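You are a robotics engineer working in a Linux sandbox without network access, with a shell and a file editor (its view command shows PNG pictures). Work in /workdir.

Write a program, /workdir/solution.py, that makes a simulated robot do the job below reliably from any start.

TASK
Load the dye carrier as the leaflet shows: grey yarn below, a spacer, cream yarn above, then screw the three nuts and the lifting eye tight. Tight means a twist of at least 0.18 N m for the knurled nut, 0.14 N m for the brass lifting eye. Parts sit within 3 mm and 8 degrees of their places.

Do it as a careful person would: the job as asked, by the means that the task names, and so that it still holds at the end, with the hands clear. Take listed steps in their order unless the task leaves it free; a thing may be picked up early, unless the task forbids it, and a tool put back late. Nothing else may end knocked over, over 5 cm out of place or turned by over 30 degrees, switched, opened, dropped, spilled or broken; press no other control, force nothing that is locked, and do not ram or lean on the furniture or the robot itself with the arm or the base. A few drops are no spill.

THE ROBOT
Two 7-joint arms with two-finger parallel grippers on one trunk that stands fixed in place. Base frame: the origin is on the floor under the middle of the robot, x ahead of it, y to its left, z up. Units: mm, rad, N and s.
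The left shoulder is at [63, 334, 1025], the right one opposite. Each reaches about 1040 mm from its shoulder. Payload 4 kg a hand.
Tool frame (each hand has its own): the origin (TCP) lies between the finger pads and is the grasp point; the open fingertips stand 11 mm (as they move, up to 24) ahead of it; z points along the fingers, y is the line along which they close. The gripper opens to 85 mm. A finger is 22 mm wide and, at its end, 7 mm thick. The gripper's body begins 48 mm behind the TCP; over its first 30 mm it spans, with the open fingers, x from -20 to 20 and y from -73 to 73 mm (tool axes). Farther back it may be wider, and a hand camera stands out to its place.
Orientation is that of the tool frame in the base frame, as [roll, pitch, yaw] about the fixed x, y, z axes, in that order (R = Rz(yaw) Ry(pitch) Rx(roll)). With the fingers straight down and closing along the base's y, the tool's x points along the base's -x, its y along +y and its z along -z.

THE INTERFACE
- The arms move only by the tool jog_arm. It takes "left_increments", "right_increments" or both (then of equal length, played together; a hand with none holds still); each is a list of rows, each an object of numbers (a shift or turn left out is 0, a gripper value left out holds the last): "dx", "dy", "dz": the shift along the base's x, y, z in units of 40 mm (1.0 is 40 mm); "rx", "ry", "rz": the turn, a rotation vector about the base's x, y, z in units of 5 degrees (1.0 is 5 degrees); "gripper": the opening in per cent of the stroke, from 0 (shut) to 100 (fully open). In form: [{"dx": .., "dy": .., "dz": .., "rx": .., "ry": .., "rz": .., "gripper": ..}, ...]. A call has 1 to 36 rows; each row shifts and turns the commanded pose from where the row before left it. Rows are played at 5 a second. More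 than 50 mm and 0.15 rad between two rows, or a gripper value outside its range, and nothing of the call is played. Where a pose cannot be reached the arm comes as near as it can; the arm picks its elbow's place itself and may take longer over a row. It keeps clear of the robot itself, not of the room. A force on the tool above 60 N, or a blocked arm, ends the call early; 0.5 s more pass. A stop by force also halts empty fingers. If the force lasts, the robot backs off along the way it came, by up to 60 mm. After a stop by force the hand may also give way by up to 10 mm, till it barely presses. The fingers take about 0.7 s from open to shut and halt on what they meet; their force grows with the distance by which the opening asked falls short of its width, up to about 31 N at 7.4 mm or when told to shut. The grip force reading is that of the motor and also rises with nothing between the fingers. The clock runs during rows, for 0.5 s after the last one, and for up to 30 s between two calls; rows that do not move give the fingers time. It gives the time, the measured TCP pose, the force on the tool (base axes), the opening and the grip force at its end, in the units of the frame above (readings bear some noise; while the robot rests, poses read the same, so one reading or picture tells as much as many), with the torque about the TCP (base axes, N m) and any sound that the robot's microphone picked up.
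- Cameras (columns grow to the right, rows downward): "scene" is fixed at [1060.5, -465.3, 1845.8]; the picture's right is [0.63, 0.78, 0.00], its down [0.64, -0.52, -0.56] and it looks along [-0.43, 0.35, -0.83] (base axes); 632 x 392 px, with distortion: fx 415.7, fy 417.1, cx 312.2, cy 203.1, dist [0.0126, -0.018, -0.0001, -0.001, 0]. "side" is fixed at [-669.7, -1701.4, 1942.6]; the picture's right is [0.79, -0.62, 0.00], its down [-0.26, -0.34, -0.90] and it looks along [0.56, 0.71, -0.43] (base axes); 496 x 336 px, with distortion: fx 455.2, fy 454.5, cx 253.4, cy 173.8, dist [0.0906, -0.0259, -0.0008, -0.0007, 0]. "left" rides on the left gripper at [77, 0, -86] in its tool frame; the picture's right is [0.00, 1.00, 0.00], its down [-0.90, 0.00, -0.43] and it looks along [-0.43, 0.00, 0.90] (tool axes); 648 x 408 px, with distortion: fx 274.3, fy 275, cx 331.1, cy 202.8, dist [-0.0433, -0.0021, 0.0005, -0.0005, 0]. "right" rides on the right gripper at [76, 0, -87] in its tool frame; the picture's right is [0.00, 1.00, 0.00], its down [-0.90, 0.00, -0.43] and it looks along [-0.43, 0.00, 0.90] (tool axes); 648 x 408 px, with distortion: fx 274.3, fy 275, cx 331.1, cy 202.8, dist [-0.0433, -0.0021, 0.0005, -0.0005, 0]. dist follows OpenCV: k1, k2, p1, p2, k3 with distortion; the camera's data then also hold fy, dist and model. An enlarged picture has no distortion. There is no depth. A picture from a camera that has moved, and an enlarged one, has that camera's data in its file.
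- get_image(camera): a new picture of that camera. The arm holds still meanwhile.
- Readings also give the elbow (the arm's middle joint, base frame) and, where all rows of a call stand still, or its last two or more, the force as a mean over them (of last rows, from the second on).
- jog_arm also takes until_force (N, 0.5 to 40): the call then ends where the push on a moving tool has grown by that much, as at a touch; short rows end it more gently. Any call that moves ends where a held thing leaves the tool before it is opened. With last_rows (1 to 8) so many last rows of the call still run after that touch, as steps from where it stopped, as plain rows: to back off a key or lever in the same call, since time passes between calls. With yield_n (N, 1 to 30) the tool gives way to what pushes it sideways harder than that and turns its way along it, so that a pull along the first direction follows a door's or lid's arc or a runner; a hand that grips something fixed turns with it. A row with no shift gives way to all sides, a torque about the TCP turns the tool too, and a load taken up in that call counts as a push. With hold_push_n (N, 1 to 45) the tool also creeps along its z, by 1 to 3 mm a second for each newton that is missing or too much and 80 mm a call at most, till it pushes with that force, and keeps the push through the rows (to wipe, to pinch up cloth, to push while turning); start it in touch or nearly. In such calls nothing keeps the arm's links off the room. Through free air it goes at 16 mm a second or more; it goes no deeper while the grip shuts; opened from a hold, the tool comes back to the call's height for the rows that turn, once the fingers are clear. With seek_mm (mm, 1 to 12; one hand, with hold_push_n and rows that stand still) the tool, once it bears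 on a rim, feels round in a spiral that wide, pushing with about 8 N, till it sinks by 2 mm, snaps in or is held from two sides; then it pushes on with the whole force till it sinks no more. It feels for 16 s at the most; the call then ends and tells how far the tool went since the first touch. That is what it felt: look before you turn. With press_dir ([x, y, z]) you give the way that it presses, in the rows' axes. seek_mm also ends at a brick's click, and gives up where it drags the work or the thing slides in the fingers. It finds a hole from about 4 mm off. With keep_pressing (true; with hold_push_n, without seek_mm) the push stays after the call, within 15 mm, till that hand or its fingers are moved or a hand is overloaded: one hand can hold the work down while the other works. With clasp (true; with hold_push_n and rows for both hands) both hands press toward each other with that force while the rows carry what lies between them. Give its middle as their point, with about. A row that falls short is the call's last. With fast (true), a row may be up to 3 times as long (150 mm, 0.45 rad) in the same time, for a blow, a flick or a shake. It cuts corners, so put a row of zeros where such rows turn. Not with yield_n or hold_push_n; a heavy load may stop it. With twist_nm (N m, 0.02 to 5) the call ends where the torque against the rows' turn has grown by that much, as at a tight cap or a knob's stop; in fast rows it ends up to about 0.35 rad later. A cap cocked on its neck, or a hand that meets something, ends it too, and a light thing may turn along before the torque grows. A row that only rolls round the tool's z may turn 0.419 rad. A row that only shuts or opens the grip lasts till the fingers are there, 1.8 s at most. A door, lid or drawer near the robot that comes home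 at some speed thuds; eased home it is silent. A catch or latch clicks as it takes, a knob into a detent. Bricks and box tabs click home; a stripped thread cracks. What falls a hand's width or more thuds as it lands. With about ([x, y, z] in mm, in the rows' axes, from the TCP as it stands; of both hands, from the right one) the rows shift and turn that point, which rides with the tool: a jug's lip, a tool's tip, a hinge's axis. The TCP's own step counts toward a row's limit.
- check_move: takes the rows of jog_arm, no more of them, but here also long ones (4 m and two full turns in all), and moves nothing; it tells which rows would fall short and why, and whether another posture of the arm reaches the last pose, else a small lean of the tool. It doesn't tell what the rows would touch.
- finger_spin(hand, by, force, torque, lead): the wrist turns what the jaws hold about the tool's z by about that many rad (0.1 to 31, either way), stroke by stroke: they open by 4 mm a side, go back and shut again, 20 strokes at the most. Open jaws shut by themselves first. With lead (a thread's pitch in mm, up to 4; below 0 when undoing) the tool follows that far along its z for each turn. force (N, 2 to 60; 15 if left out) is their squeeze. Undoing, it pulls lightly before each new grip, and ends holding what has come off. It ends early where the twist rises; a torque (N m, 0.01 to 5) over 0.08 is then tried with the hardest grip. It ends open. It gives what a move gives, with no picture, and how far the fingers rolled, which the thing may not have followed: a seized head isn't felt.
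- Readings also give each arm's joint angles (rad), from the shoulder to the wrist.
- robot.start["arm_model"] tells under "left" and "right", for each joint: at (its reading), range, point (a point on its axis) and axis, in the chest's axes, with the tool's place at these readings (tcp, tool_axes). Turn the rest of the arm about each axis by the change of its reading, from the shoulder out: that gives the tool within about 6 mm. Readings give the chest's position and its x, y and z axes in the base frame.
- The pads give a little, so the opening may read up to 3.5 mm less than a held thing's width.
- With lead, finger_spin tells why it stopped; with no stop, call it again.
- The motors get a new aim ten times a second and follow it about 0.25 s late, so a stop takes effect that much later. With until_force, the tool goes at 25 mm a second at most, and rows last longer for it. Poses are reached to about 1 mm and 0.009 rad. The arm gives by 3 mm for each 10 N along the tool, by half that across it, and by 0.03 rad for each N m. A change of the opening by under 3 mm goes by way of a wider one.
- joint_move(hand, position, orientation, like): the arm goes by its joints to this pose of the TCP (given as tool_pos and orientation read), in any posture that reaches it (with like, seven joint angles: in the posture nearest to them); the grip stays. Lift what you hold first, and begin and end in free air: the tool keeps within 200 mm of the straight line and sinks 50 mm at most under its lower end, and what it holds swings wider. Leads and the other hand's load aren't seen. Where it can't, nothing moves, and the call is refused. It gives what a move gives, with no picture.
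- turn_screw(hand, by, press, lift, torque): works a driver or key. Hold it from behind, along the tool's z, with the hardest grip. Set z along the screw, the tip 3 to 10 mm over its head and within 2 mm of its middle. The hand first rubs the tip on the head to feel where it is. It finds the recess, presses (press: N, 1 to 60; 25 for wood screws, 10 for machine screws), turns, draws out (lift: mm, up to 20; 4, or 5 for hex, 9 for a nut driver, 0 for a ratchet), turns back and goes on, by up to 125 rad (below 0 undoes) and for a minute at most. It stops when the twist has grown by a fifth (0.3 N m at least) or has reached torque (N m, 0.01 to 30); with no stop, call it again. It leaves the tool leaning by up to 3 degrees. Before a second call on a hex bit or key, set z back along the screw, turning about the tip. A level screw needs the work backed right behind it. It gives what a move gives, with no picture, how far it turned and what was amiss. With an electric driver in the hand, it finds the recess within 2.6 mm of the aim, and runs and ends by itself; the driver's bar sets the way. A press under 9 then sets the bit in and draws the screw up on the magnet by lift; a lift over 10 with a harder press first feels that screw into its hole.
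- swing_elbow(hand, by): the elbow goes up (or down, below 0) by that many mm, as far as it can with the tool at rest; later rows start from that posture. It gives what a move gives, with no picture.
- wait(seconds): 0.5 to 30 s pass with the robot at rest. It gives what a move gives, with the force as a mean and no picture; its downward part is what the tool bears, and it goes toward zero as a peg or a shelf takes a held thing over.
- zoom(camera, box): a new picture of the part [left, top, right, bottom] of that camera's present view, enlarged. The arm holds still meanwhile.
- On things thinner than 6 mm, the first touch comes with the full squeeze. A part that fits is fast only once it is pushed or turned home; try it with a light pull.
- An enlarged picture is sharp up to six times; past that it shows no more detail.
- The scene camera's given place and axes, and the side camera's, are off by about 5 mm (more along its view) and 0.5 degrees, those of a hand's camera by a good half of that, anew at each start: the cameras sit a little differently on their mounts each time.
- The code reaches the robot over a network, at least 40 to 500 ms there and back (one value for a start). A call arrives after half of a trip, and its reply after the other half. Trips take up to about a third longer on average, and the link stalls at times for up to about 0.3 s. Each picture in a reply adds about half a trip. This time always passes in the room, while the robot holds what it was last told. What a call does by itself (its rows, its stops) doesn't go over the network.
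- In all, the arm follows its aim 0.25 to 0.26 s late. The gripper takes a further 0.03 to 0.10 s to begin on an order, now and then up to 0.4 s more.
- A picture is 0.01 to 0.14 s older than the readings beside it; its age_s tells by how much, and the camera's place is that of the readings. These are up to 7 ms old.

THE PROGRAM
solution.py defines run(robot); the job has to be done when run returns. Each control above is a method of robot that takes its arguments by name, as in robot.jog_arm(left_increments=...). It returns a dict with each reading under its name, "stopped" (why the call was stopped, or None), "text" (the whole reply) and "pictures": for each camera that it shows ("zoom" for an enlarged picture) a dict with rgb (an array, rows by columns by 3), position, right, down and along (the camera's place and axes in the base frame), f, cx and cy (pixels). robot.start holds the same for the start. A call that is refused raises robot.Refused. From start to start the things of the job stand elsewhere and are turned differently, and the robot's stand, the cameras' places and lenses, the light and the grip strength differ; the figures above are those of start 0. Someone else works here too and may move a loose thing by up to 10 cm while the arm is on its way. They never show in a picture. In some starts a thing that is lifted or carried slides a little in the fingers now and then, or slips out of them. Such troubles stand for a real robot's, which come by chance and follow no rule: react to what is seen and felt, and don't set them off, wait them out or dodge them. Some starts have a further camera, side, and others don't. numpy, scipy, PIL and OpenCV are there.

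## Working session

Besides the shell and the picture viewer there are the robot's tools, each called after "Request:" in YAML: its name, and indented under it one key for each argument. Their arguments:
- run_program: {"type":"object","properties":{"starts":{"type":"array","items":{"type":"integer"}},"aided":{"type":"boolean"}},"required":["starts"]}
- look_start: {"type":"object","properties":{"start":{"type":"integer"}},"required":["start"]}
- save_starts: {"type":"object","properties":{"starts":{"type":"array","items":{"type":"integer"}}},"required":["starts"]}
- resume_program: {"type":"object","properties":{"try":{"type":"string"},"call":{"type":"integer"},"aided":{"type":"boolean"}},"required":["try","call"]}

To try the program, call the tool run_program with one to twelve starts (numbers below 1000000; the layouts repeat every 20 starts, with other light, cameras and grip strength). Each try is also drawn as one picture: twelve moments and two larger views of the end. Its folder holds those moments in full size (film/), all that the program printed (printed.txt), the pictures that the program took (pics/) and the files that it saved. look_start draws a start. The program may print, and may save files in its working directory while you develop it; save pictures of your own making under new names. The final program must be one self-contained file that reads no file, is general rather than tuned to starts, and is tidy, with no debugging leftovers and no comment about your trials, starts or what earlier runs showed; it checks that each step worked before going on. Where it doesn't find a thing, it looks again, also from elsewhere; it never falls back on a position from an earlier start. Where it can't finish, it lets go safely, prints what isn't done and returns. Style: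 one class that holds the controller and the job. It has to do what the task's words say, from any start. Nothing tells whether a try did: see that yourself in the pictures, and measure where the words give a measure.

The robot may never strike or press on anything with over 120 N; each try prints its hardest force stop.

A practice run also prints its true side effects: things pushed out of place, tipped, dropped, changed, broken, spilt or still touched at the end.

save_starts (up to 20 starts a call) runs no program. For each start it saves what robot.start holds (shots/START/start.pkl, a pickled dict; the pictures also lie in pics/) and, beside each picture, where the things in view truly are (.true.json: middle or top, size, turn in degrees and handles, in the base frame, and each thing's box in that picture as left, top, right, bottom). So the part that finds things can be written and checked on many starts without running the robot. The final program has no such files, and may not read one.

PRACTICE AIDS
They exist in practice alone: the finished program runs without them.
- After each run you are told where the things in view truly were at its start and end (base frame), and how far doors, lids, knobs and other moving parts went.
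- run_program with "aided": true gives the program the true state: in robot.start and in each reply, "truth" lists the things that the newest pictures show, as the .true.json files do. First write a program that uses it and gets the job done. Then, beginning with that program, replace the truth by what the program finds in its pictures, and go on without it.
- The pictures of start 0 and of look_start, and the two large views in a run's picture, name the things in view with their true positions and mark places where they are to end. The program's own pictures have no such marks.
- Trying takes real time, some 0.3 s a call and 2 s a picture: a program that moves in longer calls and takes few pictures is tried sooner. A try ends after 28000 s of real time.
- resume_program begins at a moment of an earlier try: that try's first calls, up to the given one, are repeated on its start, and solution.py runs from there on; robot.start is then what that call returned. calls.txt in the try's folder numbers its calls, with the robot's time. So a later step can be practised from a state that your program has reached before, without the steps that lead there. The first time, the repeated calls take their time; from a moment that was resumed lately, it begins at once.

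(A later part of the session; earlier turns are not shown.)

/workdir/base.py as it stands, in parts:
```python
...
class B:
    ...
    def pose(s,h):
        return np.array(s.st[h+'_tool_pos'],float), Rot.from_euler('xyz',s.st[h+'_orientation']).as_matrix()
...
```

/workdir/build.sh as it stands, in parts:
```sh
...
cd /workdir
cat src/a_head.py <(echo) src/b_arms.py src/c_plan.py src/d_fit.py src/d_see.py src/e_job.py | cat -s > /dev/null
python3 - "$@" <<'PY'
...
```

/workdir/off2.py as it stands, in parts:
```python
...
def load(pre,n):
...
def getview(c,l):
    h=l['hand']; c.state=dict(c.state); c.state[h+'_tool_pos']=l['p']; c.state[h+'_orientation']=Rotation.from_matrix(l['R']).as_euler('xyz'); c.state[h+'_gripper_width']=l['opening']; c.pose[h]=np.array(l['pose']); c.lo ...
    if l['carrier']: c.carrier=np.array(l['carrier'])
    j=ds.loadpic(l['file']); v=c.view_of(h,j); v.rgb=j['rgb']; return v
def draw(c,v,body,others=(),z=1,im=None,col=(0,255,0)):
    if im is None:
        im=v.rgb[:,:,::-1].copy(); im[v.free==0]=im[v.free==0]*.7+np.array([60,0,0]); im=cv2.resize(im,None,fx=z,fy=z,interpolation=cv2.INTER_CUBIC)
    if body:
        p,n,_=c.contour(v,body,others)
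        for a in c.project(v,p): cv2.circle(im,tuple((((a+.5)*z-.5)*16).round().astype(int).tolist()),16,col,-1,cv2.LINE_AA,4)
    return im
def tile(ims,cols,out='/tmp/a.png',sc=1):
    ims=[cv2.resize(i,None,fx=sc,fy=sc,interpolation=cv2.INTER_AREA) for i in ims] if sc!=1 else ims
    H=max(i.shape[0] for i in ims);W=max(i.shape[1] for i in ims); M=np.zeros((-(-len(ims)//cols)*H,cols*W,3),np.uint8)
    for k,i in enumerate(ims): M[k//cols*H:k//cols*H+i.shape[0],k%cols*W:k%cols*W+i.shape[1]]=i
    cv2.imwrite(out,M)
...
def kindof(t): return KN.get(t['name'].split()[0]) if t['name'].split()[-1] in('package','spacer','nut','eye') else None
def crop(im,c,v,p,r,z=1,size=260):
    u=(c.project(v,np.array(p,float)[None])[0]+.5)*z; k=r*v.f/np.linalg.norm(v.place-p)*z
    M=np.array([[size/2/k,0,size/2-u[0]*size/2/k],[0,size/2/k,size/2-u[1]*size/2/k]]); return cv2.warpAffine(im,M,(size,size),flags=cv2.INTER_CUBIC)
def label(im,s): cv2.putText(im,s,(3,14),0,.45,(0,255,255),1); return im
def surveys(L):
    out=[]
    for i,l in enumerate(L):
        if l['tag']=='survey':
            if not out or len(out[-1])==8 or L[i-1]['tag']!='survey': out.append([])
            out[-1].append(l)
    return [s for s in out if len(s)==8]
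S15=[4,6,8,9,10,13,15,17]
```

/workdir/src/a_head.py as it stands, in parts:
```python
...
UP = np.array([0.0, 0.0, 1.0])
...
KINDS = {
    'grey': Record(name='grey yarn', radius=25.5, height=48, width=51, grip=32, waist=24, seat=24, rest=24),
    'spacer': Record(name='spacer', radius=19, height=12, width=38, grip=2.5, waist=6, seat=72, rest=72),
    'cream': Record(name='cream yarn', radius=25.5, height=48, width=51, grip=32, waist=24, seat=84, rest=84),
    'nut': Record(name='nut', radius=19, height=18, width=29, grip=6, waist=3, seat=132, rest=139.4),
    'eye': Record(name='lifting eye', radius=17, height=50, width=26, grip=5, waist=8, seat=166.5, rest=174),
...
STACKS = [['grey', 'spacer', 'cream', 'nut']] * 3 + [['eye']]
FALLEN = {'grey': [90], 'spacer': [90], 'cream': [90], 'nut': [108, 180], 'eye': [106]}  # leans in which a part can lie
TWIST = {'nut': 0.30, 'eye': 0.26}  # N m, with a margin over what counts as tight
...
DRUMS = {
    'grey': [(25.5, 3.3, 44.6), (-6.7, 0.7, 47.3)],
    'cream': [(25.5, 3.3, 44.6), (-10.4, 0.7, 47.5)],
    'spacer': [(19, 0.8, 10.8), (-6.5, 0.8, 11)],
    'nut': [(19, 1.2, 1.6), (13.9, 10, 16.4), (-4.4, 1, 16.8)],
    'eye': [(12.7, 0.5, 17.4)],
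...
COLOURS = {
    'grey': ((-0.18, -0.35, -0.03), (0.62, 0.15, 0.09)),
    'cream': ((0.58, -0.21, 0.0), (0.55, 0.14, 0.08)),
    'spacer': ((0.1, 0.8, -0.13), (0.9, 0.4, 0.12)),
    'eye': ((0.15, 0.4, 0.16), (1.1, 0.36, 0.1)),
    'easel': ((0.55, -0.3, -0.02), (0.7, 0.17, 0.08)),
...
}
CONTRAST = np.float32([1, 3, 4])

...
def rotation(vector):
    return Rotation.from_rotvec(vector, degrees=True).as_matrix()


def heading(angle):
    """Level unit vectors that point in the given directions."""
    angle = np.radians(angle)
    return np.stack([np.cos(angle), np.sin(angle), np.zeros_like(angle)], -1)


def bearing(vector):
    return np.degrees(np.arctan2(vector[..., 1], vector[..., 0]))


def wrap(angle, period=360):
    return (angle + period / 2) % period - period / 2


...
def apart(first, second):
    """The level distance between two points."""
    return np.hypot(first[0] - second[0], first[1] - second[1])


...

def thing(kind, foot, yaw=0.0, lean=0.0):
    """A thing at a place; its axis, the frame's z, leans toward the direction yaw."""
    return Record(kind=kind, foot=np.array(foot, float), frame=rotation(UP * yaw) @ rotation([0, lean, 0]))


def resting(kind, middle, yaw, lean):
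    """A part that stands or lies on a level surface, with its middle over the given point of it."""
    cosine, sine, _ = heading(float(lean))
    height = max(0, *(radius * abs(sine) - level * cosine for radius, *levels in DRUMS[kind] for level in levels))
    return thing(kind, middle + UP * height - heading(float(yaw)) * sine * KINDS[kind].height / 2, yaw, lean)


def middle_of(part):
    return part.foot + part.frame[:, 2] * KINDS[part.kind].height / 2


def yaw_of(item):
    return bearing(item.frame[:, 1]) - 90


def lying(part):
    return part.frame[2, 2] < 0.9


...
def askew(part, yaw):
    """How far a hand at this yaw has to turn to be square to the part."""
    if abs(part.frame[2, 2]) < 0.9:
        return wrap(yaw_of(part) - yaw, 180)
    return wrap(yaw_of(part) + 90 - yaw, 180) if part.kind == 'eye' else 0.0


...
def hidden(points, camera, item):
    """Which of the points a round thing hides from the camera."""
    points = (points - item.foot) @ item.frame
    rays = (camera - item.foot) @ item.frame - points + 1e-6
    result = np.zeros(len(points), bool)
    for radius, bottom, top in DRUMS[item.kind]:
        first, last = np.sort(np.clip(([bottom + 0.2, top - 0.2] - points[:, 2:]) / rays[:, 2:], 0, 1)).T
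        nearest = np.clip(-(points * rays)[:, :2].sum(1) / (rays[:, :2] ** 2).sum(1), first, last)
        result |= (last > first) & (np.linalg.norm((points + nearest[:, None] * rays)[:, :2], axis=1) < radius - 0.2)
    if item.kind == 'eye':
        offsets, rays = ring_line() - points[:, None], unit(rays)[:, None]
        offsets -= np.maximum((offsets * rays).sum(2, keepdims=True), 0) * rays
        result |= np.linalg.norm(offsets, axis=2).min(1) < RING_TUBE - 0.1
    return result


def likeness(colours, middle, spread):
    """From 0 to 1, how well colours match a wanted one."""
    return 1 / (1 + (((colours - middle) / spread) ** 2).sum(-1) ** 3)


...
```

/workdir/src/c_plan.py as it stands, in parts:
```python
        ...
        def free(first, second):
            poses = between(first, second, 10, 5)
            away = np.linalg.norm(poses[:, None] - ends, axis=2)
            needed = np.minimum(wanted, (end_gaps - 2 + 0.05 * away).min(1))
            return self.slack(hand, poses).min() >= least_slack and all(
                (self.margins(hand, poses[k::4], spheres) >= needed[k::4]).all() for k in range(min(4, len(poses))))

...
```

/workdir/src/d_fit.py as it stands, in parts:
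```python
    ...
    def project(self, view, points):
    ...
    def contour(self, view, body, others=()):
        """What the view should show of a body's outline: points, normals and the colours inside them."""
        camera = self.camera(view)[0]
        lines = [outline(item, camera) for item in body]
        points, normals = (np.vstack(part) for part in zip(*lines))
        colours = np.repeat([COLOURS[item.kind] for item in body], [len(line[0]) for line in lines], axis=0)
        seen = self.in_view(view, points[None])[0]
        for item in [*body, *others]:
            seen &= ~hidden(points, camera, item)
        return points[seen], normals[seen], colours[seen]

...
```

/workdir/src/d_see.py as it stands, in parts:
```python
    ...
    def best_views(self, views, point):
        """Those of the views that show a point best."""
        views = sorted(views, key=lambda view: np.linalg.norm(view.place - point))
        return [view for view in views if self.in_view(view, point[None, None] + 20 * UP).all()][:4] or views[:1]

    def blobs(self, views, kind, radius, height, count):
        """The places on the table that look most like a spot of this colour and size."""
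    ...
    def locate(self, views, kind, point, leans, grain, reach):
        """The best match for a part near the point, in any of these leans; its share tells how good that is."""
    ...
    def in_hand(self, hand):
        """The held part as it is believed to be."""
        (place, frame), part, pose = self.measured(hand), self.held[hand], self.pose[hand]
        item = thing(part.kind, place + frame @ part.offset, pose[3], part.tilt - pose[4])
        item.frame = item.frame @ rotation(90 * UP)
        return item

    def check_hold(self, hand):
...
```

View /tmp/a.png

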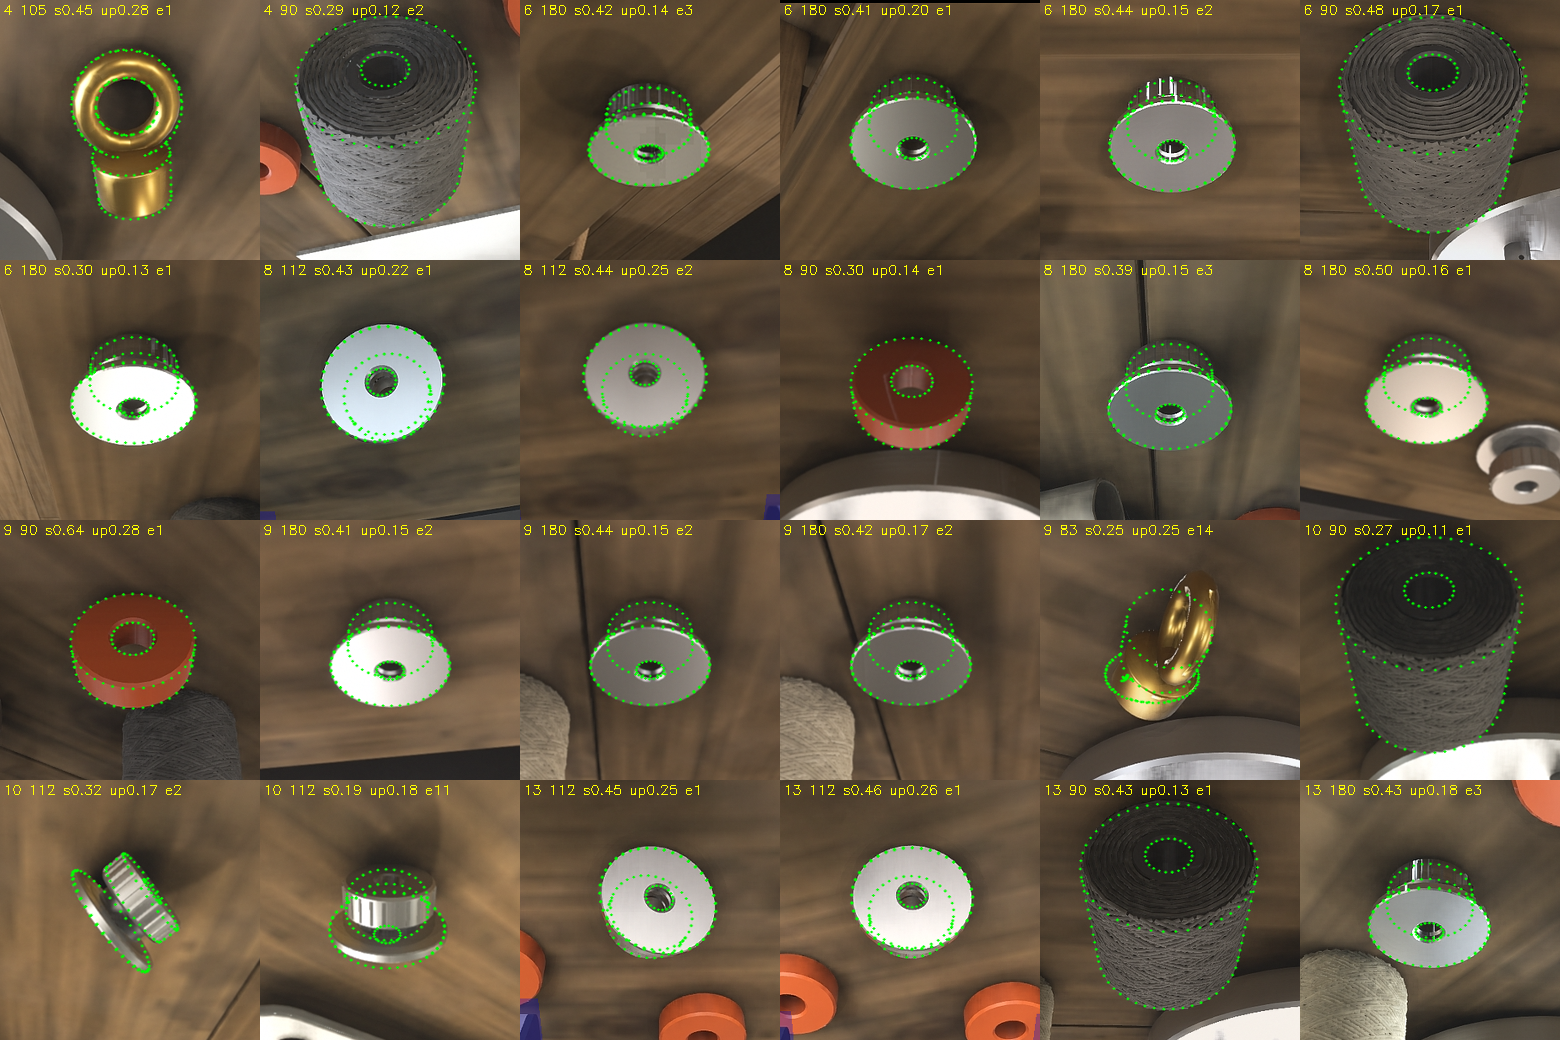

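```bash
cd /workdir; python3 - <<'EOF'
def sub(path, old, new, count=1):
    s=open(path).read(); assert s.count(old)>=1,(path,old); open(path,'w').write(s.replace(old,new,count))
A='src/a_head.py'
sub(A,"'nut': [108, 180], 'eye': [106]}","'nut': [112, 180], 'eye': [105, 83]}")
sub(A,"[bottom + 0.2, top - 0.2]","[bottom + 0.1, top - 0.1]")
sub(A,'''def thing(kind, foot, yaw=0.0, lean=0.0):
    """A thing at a place; its axis, the frame's z, leans toward the direction yaw."""
    return Record(kind=kind, foot=np.array(foot, float), frame=rotation(UP * yaw) @ rotation([0, lean, 0]))
''','''def thing(kind, foot, yaw=0.0, lean=0.0, spin=0.0):
    """A thing at a place; its axis, the frame's z, leans toward the direction yaw."""
    frame = Rotation.from_euler('ZYZ', [yaw, lean, spin], degrees=True).as_matrix()
    return Record(kind=kind, foot=np.array(foot, float), frame=frame)
''')
sub(A,'''    return thing(kind, middle + UP * height - heading(float(yaw)) * sine * KINDS[kind].height / 2, yaw, lean)
''','''    ring_on_edge = kind == 'eye' and 45 < lean < 90
    return thing(kind, middle + UP * height - heading(float(yaw)) * sine * KINDS[kind].height / 2, yaw, lean, 90 * ring_on_edge)
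''')
sub(A,"return wrap(yaw_of(part) - yaw, 180)\n","return wrap(bearing(part.frame[:, 2]) - yaw, 180)\n")
sub(A,'''def likeness(''','''def colour_of(item):
    """Middle and spread of a thing's colour; the ends of a lying part are in the shade."""
    return np.array(COLOURS[item.kind]) + lying(item) * SHADE


def likeness(''')
sub(A,"CONTRAST =","SHADE = np.array([(-0.35, 0, 0), (0.35, 0.05, 0)])\nCONTRAST =")
sub('src/d_fit.py',"[COLOURS[item.kind] for item in body]","[colour_of(item) for item in body]")
sub('src/d_see.py','''        item = thing(part.kind, place + frame @ part.offset, pose[3], part.tilt - pose[4])
        item.frame = item.frame @ rotation(90 * UP)
        return item
''','''        return thing(part.kind, place + frame @ part.offset, pose[3], part.tilt - pose[4], 90)
''')
EOF
cat > t_ly2.py <<'EOF'
from off2 import *
exec(sys.argv[1] if len(sys.argv)>1 else '')
R={}
for n in S15:
    c,L=load('015',n)
    for l in L:
        if l['tag']!='sight': continue
        v=getview(c,l)
        for t in l['truth']:
            if kindof(t) and t['tilt']>8 and np.linalg.norm(c.project(v,np.array(t['centre'])[None])[0]-np.array(v.free.shape[::-1])/2)<110:
                k=kindof(t); p=c.locate([v],k,np.array(t['centre'])+[3,-3,0],[0,*FALLEN[k]],2,14)
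                R.setdefault((k,t['tilt']),[]).append(f"{p.share:.2f}"+('' if abs(np.degrees(np.arccos(p.frame[2,2]))-t['tilt'])<5 and apart(middle_of(p),t['centre'])<4 else f'!({n},{np.degrees(np.arccos(p.frame[2,2])):.0f},{apart(middle_of(p),t["centre"]):.0f})'))
for k in sorted(R): print(k,*R[k])
EOF
python3 t_ly2.py
cat > t_ly3.py <<'EOF'
from off2 import *
exec(sys.argv[1] if len(sys.argv)>1 else '')
ims=[]
for n in S15:
    c,L=load('015',n); done=set()
    for S in surveys(L)[1:]:
        T={(t['name'],tuple(t['centre'])):t for l in S for t in l['truth'] if kindof(t) and t['tilt']>8}
        V=[getview(c,l) for l in S]
        for key,t in T.items():
            if key in done: continue
            done.add(key); k=kindof(t); P=c.blobs(V,k,KINDS[k].radius,.55*KINDS[k].height,20); d=[apart(p,t['centre']) for p in P]; r=int(np.argmin(d))
            W=c.best_views(V,P[r]); p=c.locate(W,k,P[r],FALLEN[k],3,12); u=c.locate(W,k,P[r],[0],3,12)
            print(n,k,t['tilt'],t['centre'],f'rank {r} off {d[r]:.0f} share {p.share:.2f} up {u.share:.2f} lean {np.degrees(np.arccos(p.frame[2,2])):.0f} err {apart(middle_of(p),t["centre"]):.0f}')
            ims.append(label(crop(draw(c,W[0],[p],z=4),c,W[0],t['centre'],50,4,200),f'{n} {k} {t["tilt"]}'))
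tile(ims,8)
EOF
python3 t_ly3.py
```

```text
('cream', 90) 0.44
('eye', 83) 0.42
('eye', 105) 0.46 0.47 0.45 0.47 0.46 0.47 0.47 0.45 0.46 0.34!(15,83,3) 0.39!(15,83,2)
('grey', 90) 0.35 0.47 0.35 0.48
('nut', 112) 0.73 0.64 0.34 0.22 0.62 0.62 0.67 0.65
('nut', 180) 0.51 0.50 0.52 0.39 0.47 0.57 0.50 0.52 0.49 0.51 0.45 0.45 0.43 0.43 0.55 0.53
('spacer', 90) 0.42 0.64
4 grey 90 [542.0, 121.0, 876.0] rank 2 off 9 share 0.23 up 0.19 lean 90 err 3
4 eye 105 [518.0, -260.0, 860.0] rank 0 off 16 share 0.50 up 0.37 lean 105 err 1
6 grey 90 [502.0, -111.0, 876.0] rank 2 off 8 share 0.37 up 0.26 lean 90 err 2
6 nut 180 [458.0, 4.0, 859.0] rank 3 off 6 share 0.69 up 0.27 lean 180 err 2
6 eye 83 [727.0, -147.0, 866.0] rank 0 off 12 share 0.53 up 0.36 lean 83 err 3
8 spacer 90 [424.0, -122.0, 869.0] rank 2 off 3 share 0.50 up 0.27 lean 90 err 2
8 nut 180 [728.0, -102.0, 859.0] rank 2 off 3 share 0.57 up 0.29 lean 180 err 2
8 eye 79 [686.0, -340.0, 883.0] rank 0 off 12 share 0.32 up 0.37 lean 83 err 6
8 nut 180 [464.0, 5.0, 859.0] rank 2 off 4 share 0.59 up 0.26 lean 180 err 2
8 nut 180 [455.0, -127.0, 859.0] rank 6 off 1 share 0.64 up 0.30 lean 180 err 1
9 spacer 90 [485.0, -51.0, 869.0] rank 3 off 3 share 0.43 up 0.22 lean 90 err 1
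9 nut 180 [503.0, -333.0, 859.0] rank 3 off 1 share 0.51 up 0.26 lean 180 err 1
9 eye 83 [501.0, -198.0, 866.0] rank 0 off 14 share 0.47 up 0.33 lean 83 err 1
9 nut 180 [578.0, -495.0, 859.0] rank 3 off 1 share 0.53 up 0.28 lean 180 err 1
9 nut 180 [580.0, -490.0, 859.0] rank 3 off 3 share 0.53 up 0.31 lean 180 err 1
10 grey 90 [475.0, -27.0, 875.0] rank 0 off 1 share 0.32 up 0.29 lean 90 err 0
10 nut 112 [662.0, -439.0, 865.0] rank 2 off 6 share 0.40 up 0.27 lean 112 err 1
10 eye 83 [513.0, 134.0, 866.0] rank 0 off 16 share 0.44 up 0.31 lean 83 err 2
13 grey 90 [468.0, -48.0, 876.0] rank 2 off 2 share 0.38 up 0.27 lean 90 err 1
13 nut 180 [474.0, 125.0, 859.0] rank 3 off 3 share 0.63 up 0.26 lean 180 err 2
13 eye 105 [608.0, 340.0, 860.0] rank 0 off 2 share 0.50 up 0.38 lean 105 err 1
13 nut 180 [542.0, -181.0, 859.0] rank 3 off 3 share 0.62 up 0.25 lean 180 err 2
13 nut 180 [547.0, -179.0, 859.0] rank 3 off 3 share 0.66 up 0.26 lean 180 err 2
13 nut 180 [539.0, -181.0, 859.0] rank 3 off 4 share 0.60 up 0.26 lean 180 err 2
15 cream 90 [654.0, -147.0, 876.0] rank 1 off 8 share 0.28 up 0.17 lean 90 err 2
15 nut 180 [540.0, -374.0, 859.0] rank 6 off 3 share 0.53 up 0.25 lean 180 err 2
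15 eye 105 [404.0, -20.0, 860.0] rank 0 off 10 share 0.43 up 0.30 lean 105 err 0
15 eye 105 [544.0, -441.0, 860.0] rank 0 off 21 share 0.39 up 0.31 lean 105 err 4
15 nut 180 [502.0, 160.0, 859.0] rank 0 off 0 share 0.48 up 0.26 lean 180 err 2
15 nut 180 [453.0, -226.0, 859.0] rank 0 off 2 share 0.55 up 0.28 lean 180 err 2
```

View /tmp/a.png

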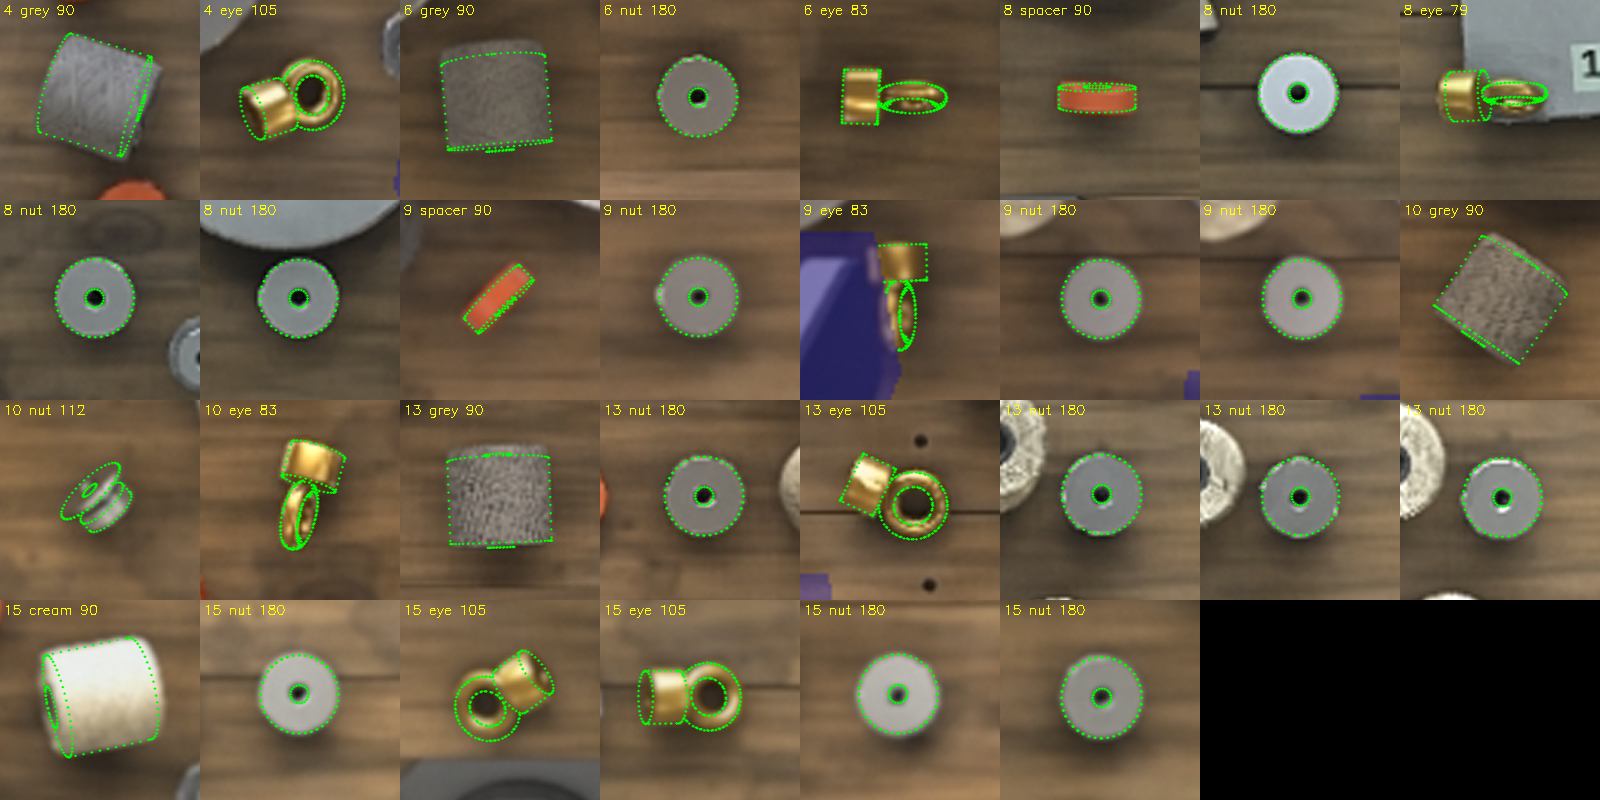

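```bash
cd /workdir; for s in 13 17; do echo == $s; grep -E "STOP|down|move" runs/015_start$s/log.txt | tail -8 | cut -c1-210; done; echo; grep -h "out of reach" runs/015_*/log.txt | grep -o "joint [0-9, ]* at its end" | sort | uniq -c; tail -12 runs/015_start17/calls.txt; grep -B3 "out of reach" runs/015_start{8,9,10,15}/log.txt | grep -vE "found|easel" | sed 's/runs.015_//; s/.log.txt//' | cut -c1-150 | tail -32
```

```text
== 13
466.3 move ('eye', 'left', None, array([607., 351., 879., -94., -25.,   0.]))
470.6 move ('eye', 'left', None, array([ 611.,  347.,  878., -112.,  -35.,    0.]))
482.7 down 71.0 [457. -55. 867.  17.  58.   0.]
506.6 STOP jog_arm out of reach, approached as far as the arm can: row 6 (row 6: joint 1 at its end (1 is at the shoulder); short by 27.0 mm and 0.0 rad)
509.4 STOP jog_arm out of reach, approached as far as the arm can: row 2 (row 2: joint 1 at its end (1 is at the shoulder); short by 24.0 mm and 0.017 rad)
524.1 move ('nut', 'right', None, array([ 544., -190.,  878.,  -73.,  -35.,    0.]))
544.5 down 145.0 [ 545. -228.  877.   94.   65.    0.]
544.5 STOP jog_arm out of reach, approached as far as the arm can: row 23 (row 23: joint 1, 6 at its end (1 is at the shoulder); short by 4.0 mm and 0.087 rad)
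== 17
85.2 move ('spacer', 'left', None, array([466.,  -4., 878., -79., -30.,   0.]))
103.7 down 62.0 [ 456. -174.  880.   -7.   62.    0.]
117.9 move ('eye', 'right', None, array([ 550., -325.,  881.,  -69.,  -30.,    0.]))
136.2 down 62.0 [ 557. -485.  883.   55.   62.    0.]
149.4 move ('nut', 'right', None, array([ 479., -459.,  882.,  -27.,  -30.,    0.]))
162.0 STOP jog_arm stopped in row 2 (right hand): the held thing left the tool; the commanded pose is now the measured one
164.4 STOP jog_arm stopped in row 1 (right hand): the held thing left the tool; the commanded pose is now the measured one
165.3 STOP jog_arm out of reach, approached as far as the arm can: row 4 (row 4: joint 6 at its end (1 is at the shoulder); short by 18.0 mm and 0.0 rad)

     14 joint 1 at its end
      5 joint 1, 6 at its end
      1 joint 6 at its end
69 149.4 s jog_arm
70 150.7 s jog_arm
71 154.9 s jog_arm
72 155.1 s zoom
73 156.7 s jog_arm
74 157.6 s jog_arm
75 160.4 s jog_arm
76 162.0 s jog_arm
77 164.4 s jog_arm
78 165.3 s jog_arm
79 168.2 s jog_arm
80 171.2 s joint_move
start9:343.8 STOP jog_arm out of reach, approached as far as the arm can: row 3 (row 3: joint 1, 6 at its end (1 is at the shoulder); short by 30.0 mm
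--
start10-195.7 sight grey 0.27 [474.36 -26.71 875.04] [-0.21  0.03  0.  ] 0.0 -215.21
start10-202.2 picked 49.1 0.0
start10-203.2 down 55.0 [ 486. -345.  880.   99.   55.    0.]
start10:203.2 STOP jog_arm out of reach, approached as far as the arm can: row 17 (row 17: joint 1, 6 at its end (1 is at the shoulder); short by 21.0
start10-right joints allow a turn about the tool's z of: [5.934, 0
start10:207.6 STOP jog_arm out of reach, approached as far as the arm can: row 2 (row 2: joint 1, 6 at its end (1 is at the shoulder); short by 39.0 m
--
start10-309.9 move None
start10:324.8 STOP jog_arm out of reach, approached as far as the arm can: row 5 (row 5: joint 1 at its end (1 is at the shoulder); short by 19.0 mm a
start10-right_tool_pos: [340.1, -390.0, 1219.4]
start10-right_orientation: [-3.14
start10:328.0 STOP jog_arm out of reach, approached as far as the arm can: row 1 (row 1: joint 1 at its end (1 is at the shoulder); short by 34.0 mm a
--
start15-255.4 sight eye 0.32 [404.75 -20.77 860.11] [ 0.65 -1.25  0.  ] -0.28 -236.04
start15-262.2 picked 25.4 0.0
start15-263.2 down 71.0 [ 542. -402.  869.   94.   58.    0.]
start15:282.9 STOP jog_arm out of reach, approached as far as the arm can: row 6 (row 6: joint 1 at its end (1 is at the shoulder); short by 11.0 mm a
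start15-right_tool_pos: [340.1, -390.4, 1219.3]
start15-right_orientation: [3.138
start15:285.5 STOP jog_arm out of reach, approached as far as the arm can: row 4 (row 4: joint 1 at its end (1 is at the shoulder); short by 34.0 mm a
--
start15-433.8 sight nut 0.46 [503.   160.71 857.8 ] [-0.88  1.16  0.  ] -1.0 0.0
start15-440.2 picked 37.8 0.0
start15-441.3 down 145.0 [ 400. -226.  876.    3.   65.    0.]
start15:465.6 STOP jog_arm out of reach, approached as far as the arm can: row 7 (row 7: joint 1 at its end (1 is at the shoulder); short by 22.0 mm a
--
start15-494.0 sight nut 0.45 [ 451.68 -226.32  857.8 ] [-2.73 -1.73  0.  ] -1.0 0.0
start15-500.7 picked 37.7 0.0
start15-501.9 down 145.0 [412.   8. 878. -59.  65.   0.]
start15:501.9 STOP jog_arm out of reach, approached as far as the arm can: row 16 (row 16: the arm would meet the robot's body; short by 6.0 mm and 0.
```

```bash
cd /workdir; cat > t_yarn.py <<'EOF'
from off2 import *
D=[]
for n in S15:
    c,L=load('015',n); done=set()
    for S in surveys(L)[1:]:
        T={(t['name'],tuple(t['centre'])):t for l in S for t in l['truth'] if kindof(t) in('grey','cream') and t['tilt']>8}
        for key,t in T.items():
            if key not in done: done.add(key); V=[getview(c,l) for l in S]; D.append((c,c.best_views(V,np.array(t['centre'])),kindof(t),np.array(t['centre']),3,12,[90]))
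    for l in L:
        if l['tag']=='sight':
            v=getview(c,l)
            for t in l['truth']:
                if kindof(t) in('grey','cream') and np.linalg.norm(c.project(v,np.array(t['centre'])[None])[0]-np.array(v.free.shape[::-1])/2)<110: D.append((c,[v],kindof(t),np.array(t['centre']),2,14,[90] if t['tilt']>8 else [0]))
    S=surveys(L)[0]; V=[getview(c,l) for l in S]
    for t in list({(t['name'],tuple(t['centre'])):t for l in S for t in l['truth'] if kindof(t) in('grey','cream')}.values())[:2]: D.append((c,c.best_views(V,np.array(t['centre'])),kindof(t),np.array(t['centre']),3,12,[0]))
for r,b in (25.5,3.3),(25.3,2.5),(25.2,1.8),(25,1.2),(24.6,1.2):
    for k in 'grey','cream': DRUMS[k][0]=(r,b,47.9-b)
    R={}
    for c,V,k,p,g,re,le in D:
        q=c.locate(V,k,p+[2,-2,0],le,g,re); R.setdefault((le[0],len(V)>1),[]).append((q.share,apart(middle_of(q),p)))
    print(r,b,' | '.join(f'{k}: s {np.min(v,0)[0]:.2f}/{np.mean(v,0)[0]:.2f} e {np.mean(v,0)[1]:.1f}' for k,v in sorted(R.items())))
EOF
python3 t_yarn.py
```

```text
25.5 3.3 (0, False): s 0.46/0.50 e 1.3 | (0, True): s 0.43/0.55 e 2.1 | (90, False): s 0.33/0.41 e 1.4 | (90, True): s 0.23/0.32 e 1.7
25.3 2.5 (0, False): s 0.47/0.50 e 1.3 | (0, True): s 0.43/0.54 e 2.1 | (90, False): s 0.37/0.42 e 1.2 | (90, True): s 0.24/0.33 e 1.4
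25.2 1.8 (0, False): s 0.46/0.50 e 1.3 | (0, True): s 0.43/0.53 e 2.1 | (90, False): s 0.36/0.41 e 1.3 | (90, True): s 0.26/0.36 e 1.4
25 1.2 (0, False): s 0.45/0.47 e 1.3 | (0, True): s 0.43/0.52 e 2.0 | (90, False): s 0.35/0.39 e 1.2 | (90, True): s 0.28/0.39 e 1.4
24.6 1.2 (0, False): s 0.44/0.46 e 1.3 | (0, True): s 0.41/0.49 e 2.1 | (90, False): s 0.34/0.39 e 1.2 | (90, True): s 0.27/0.37 e 1.4
```

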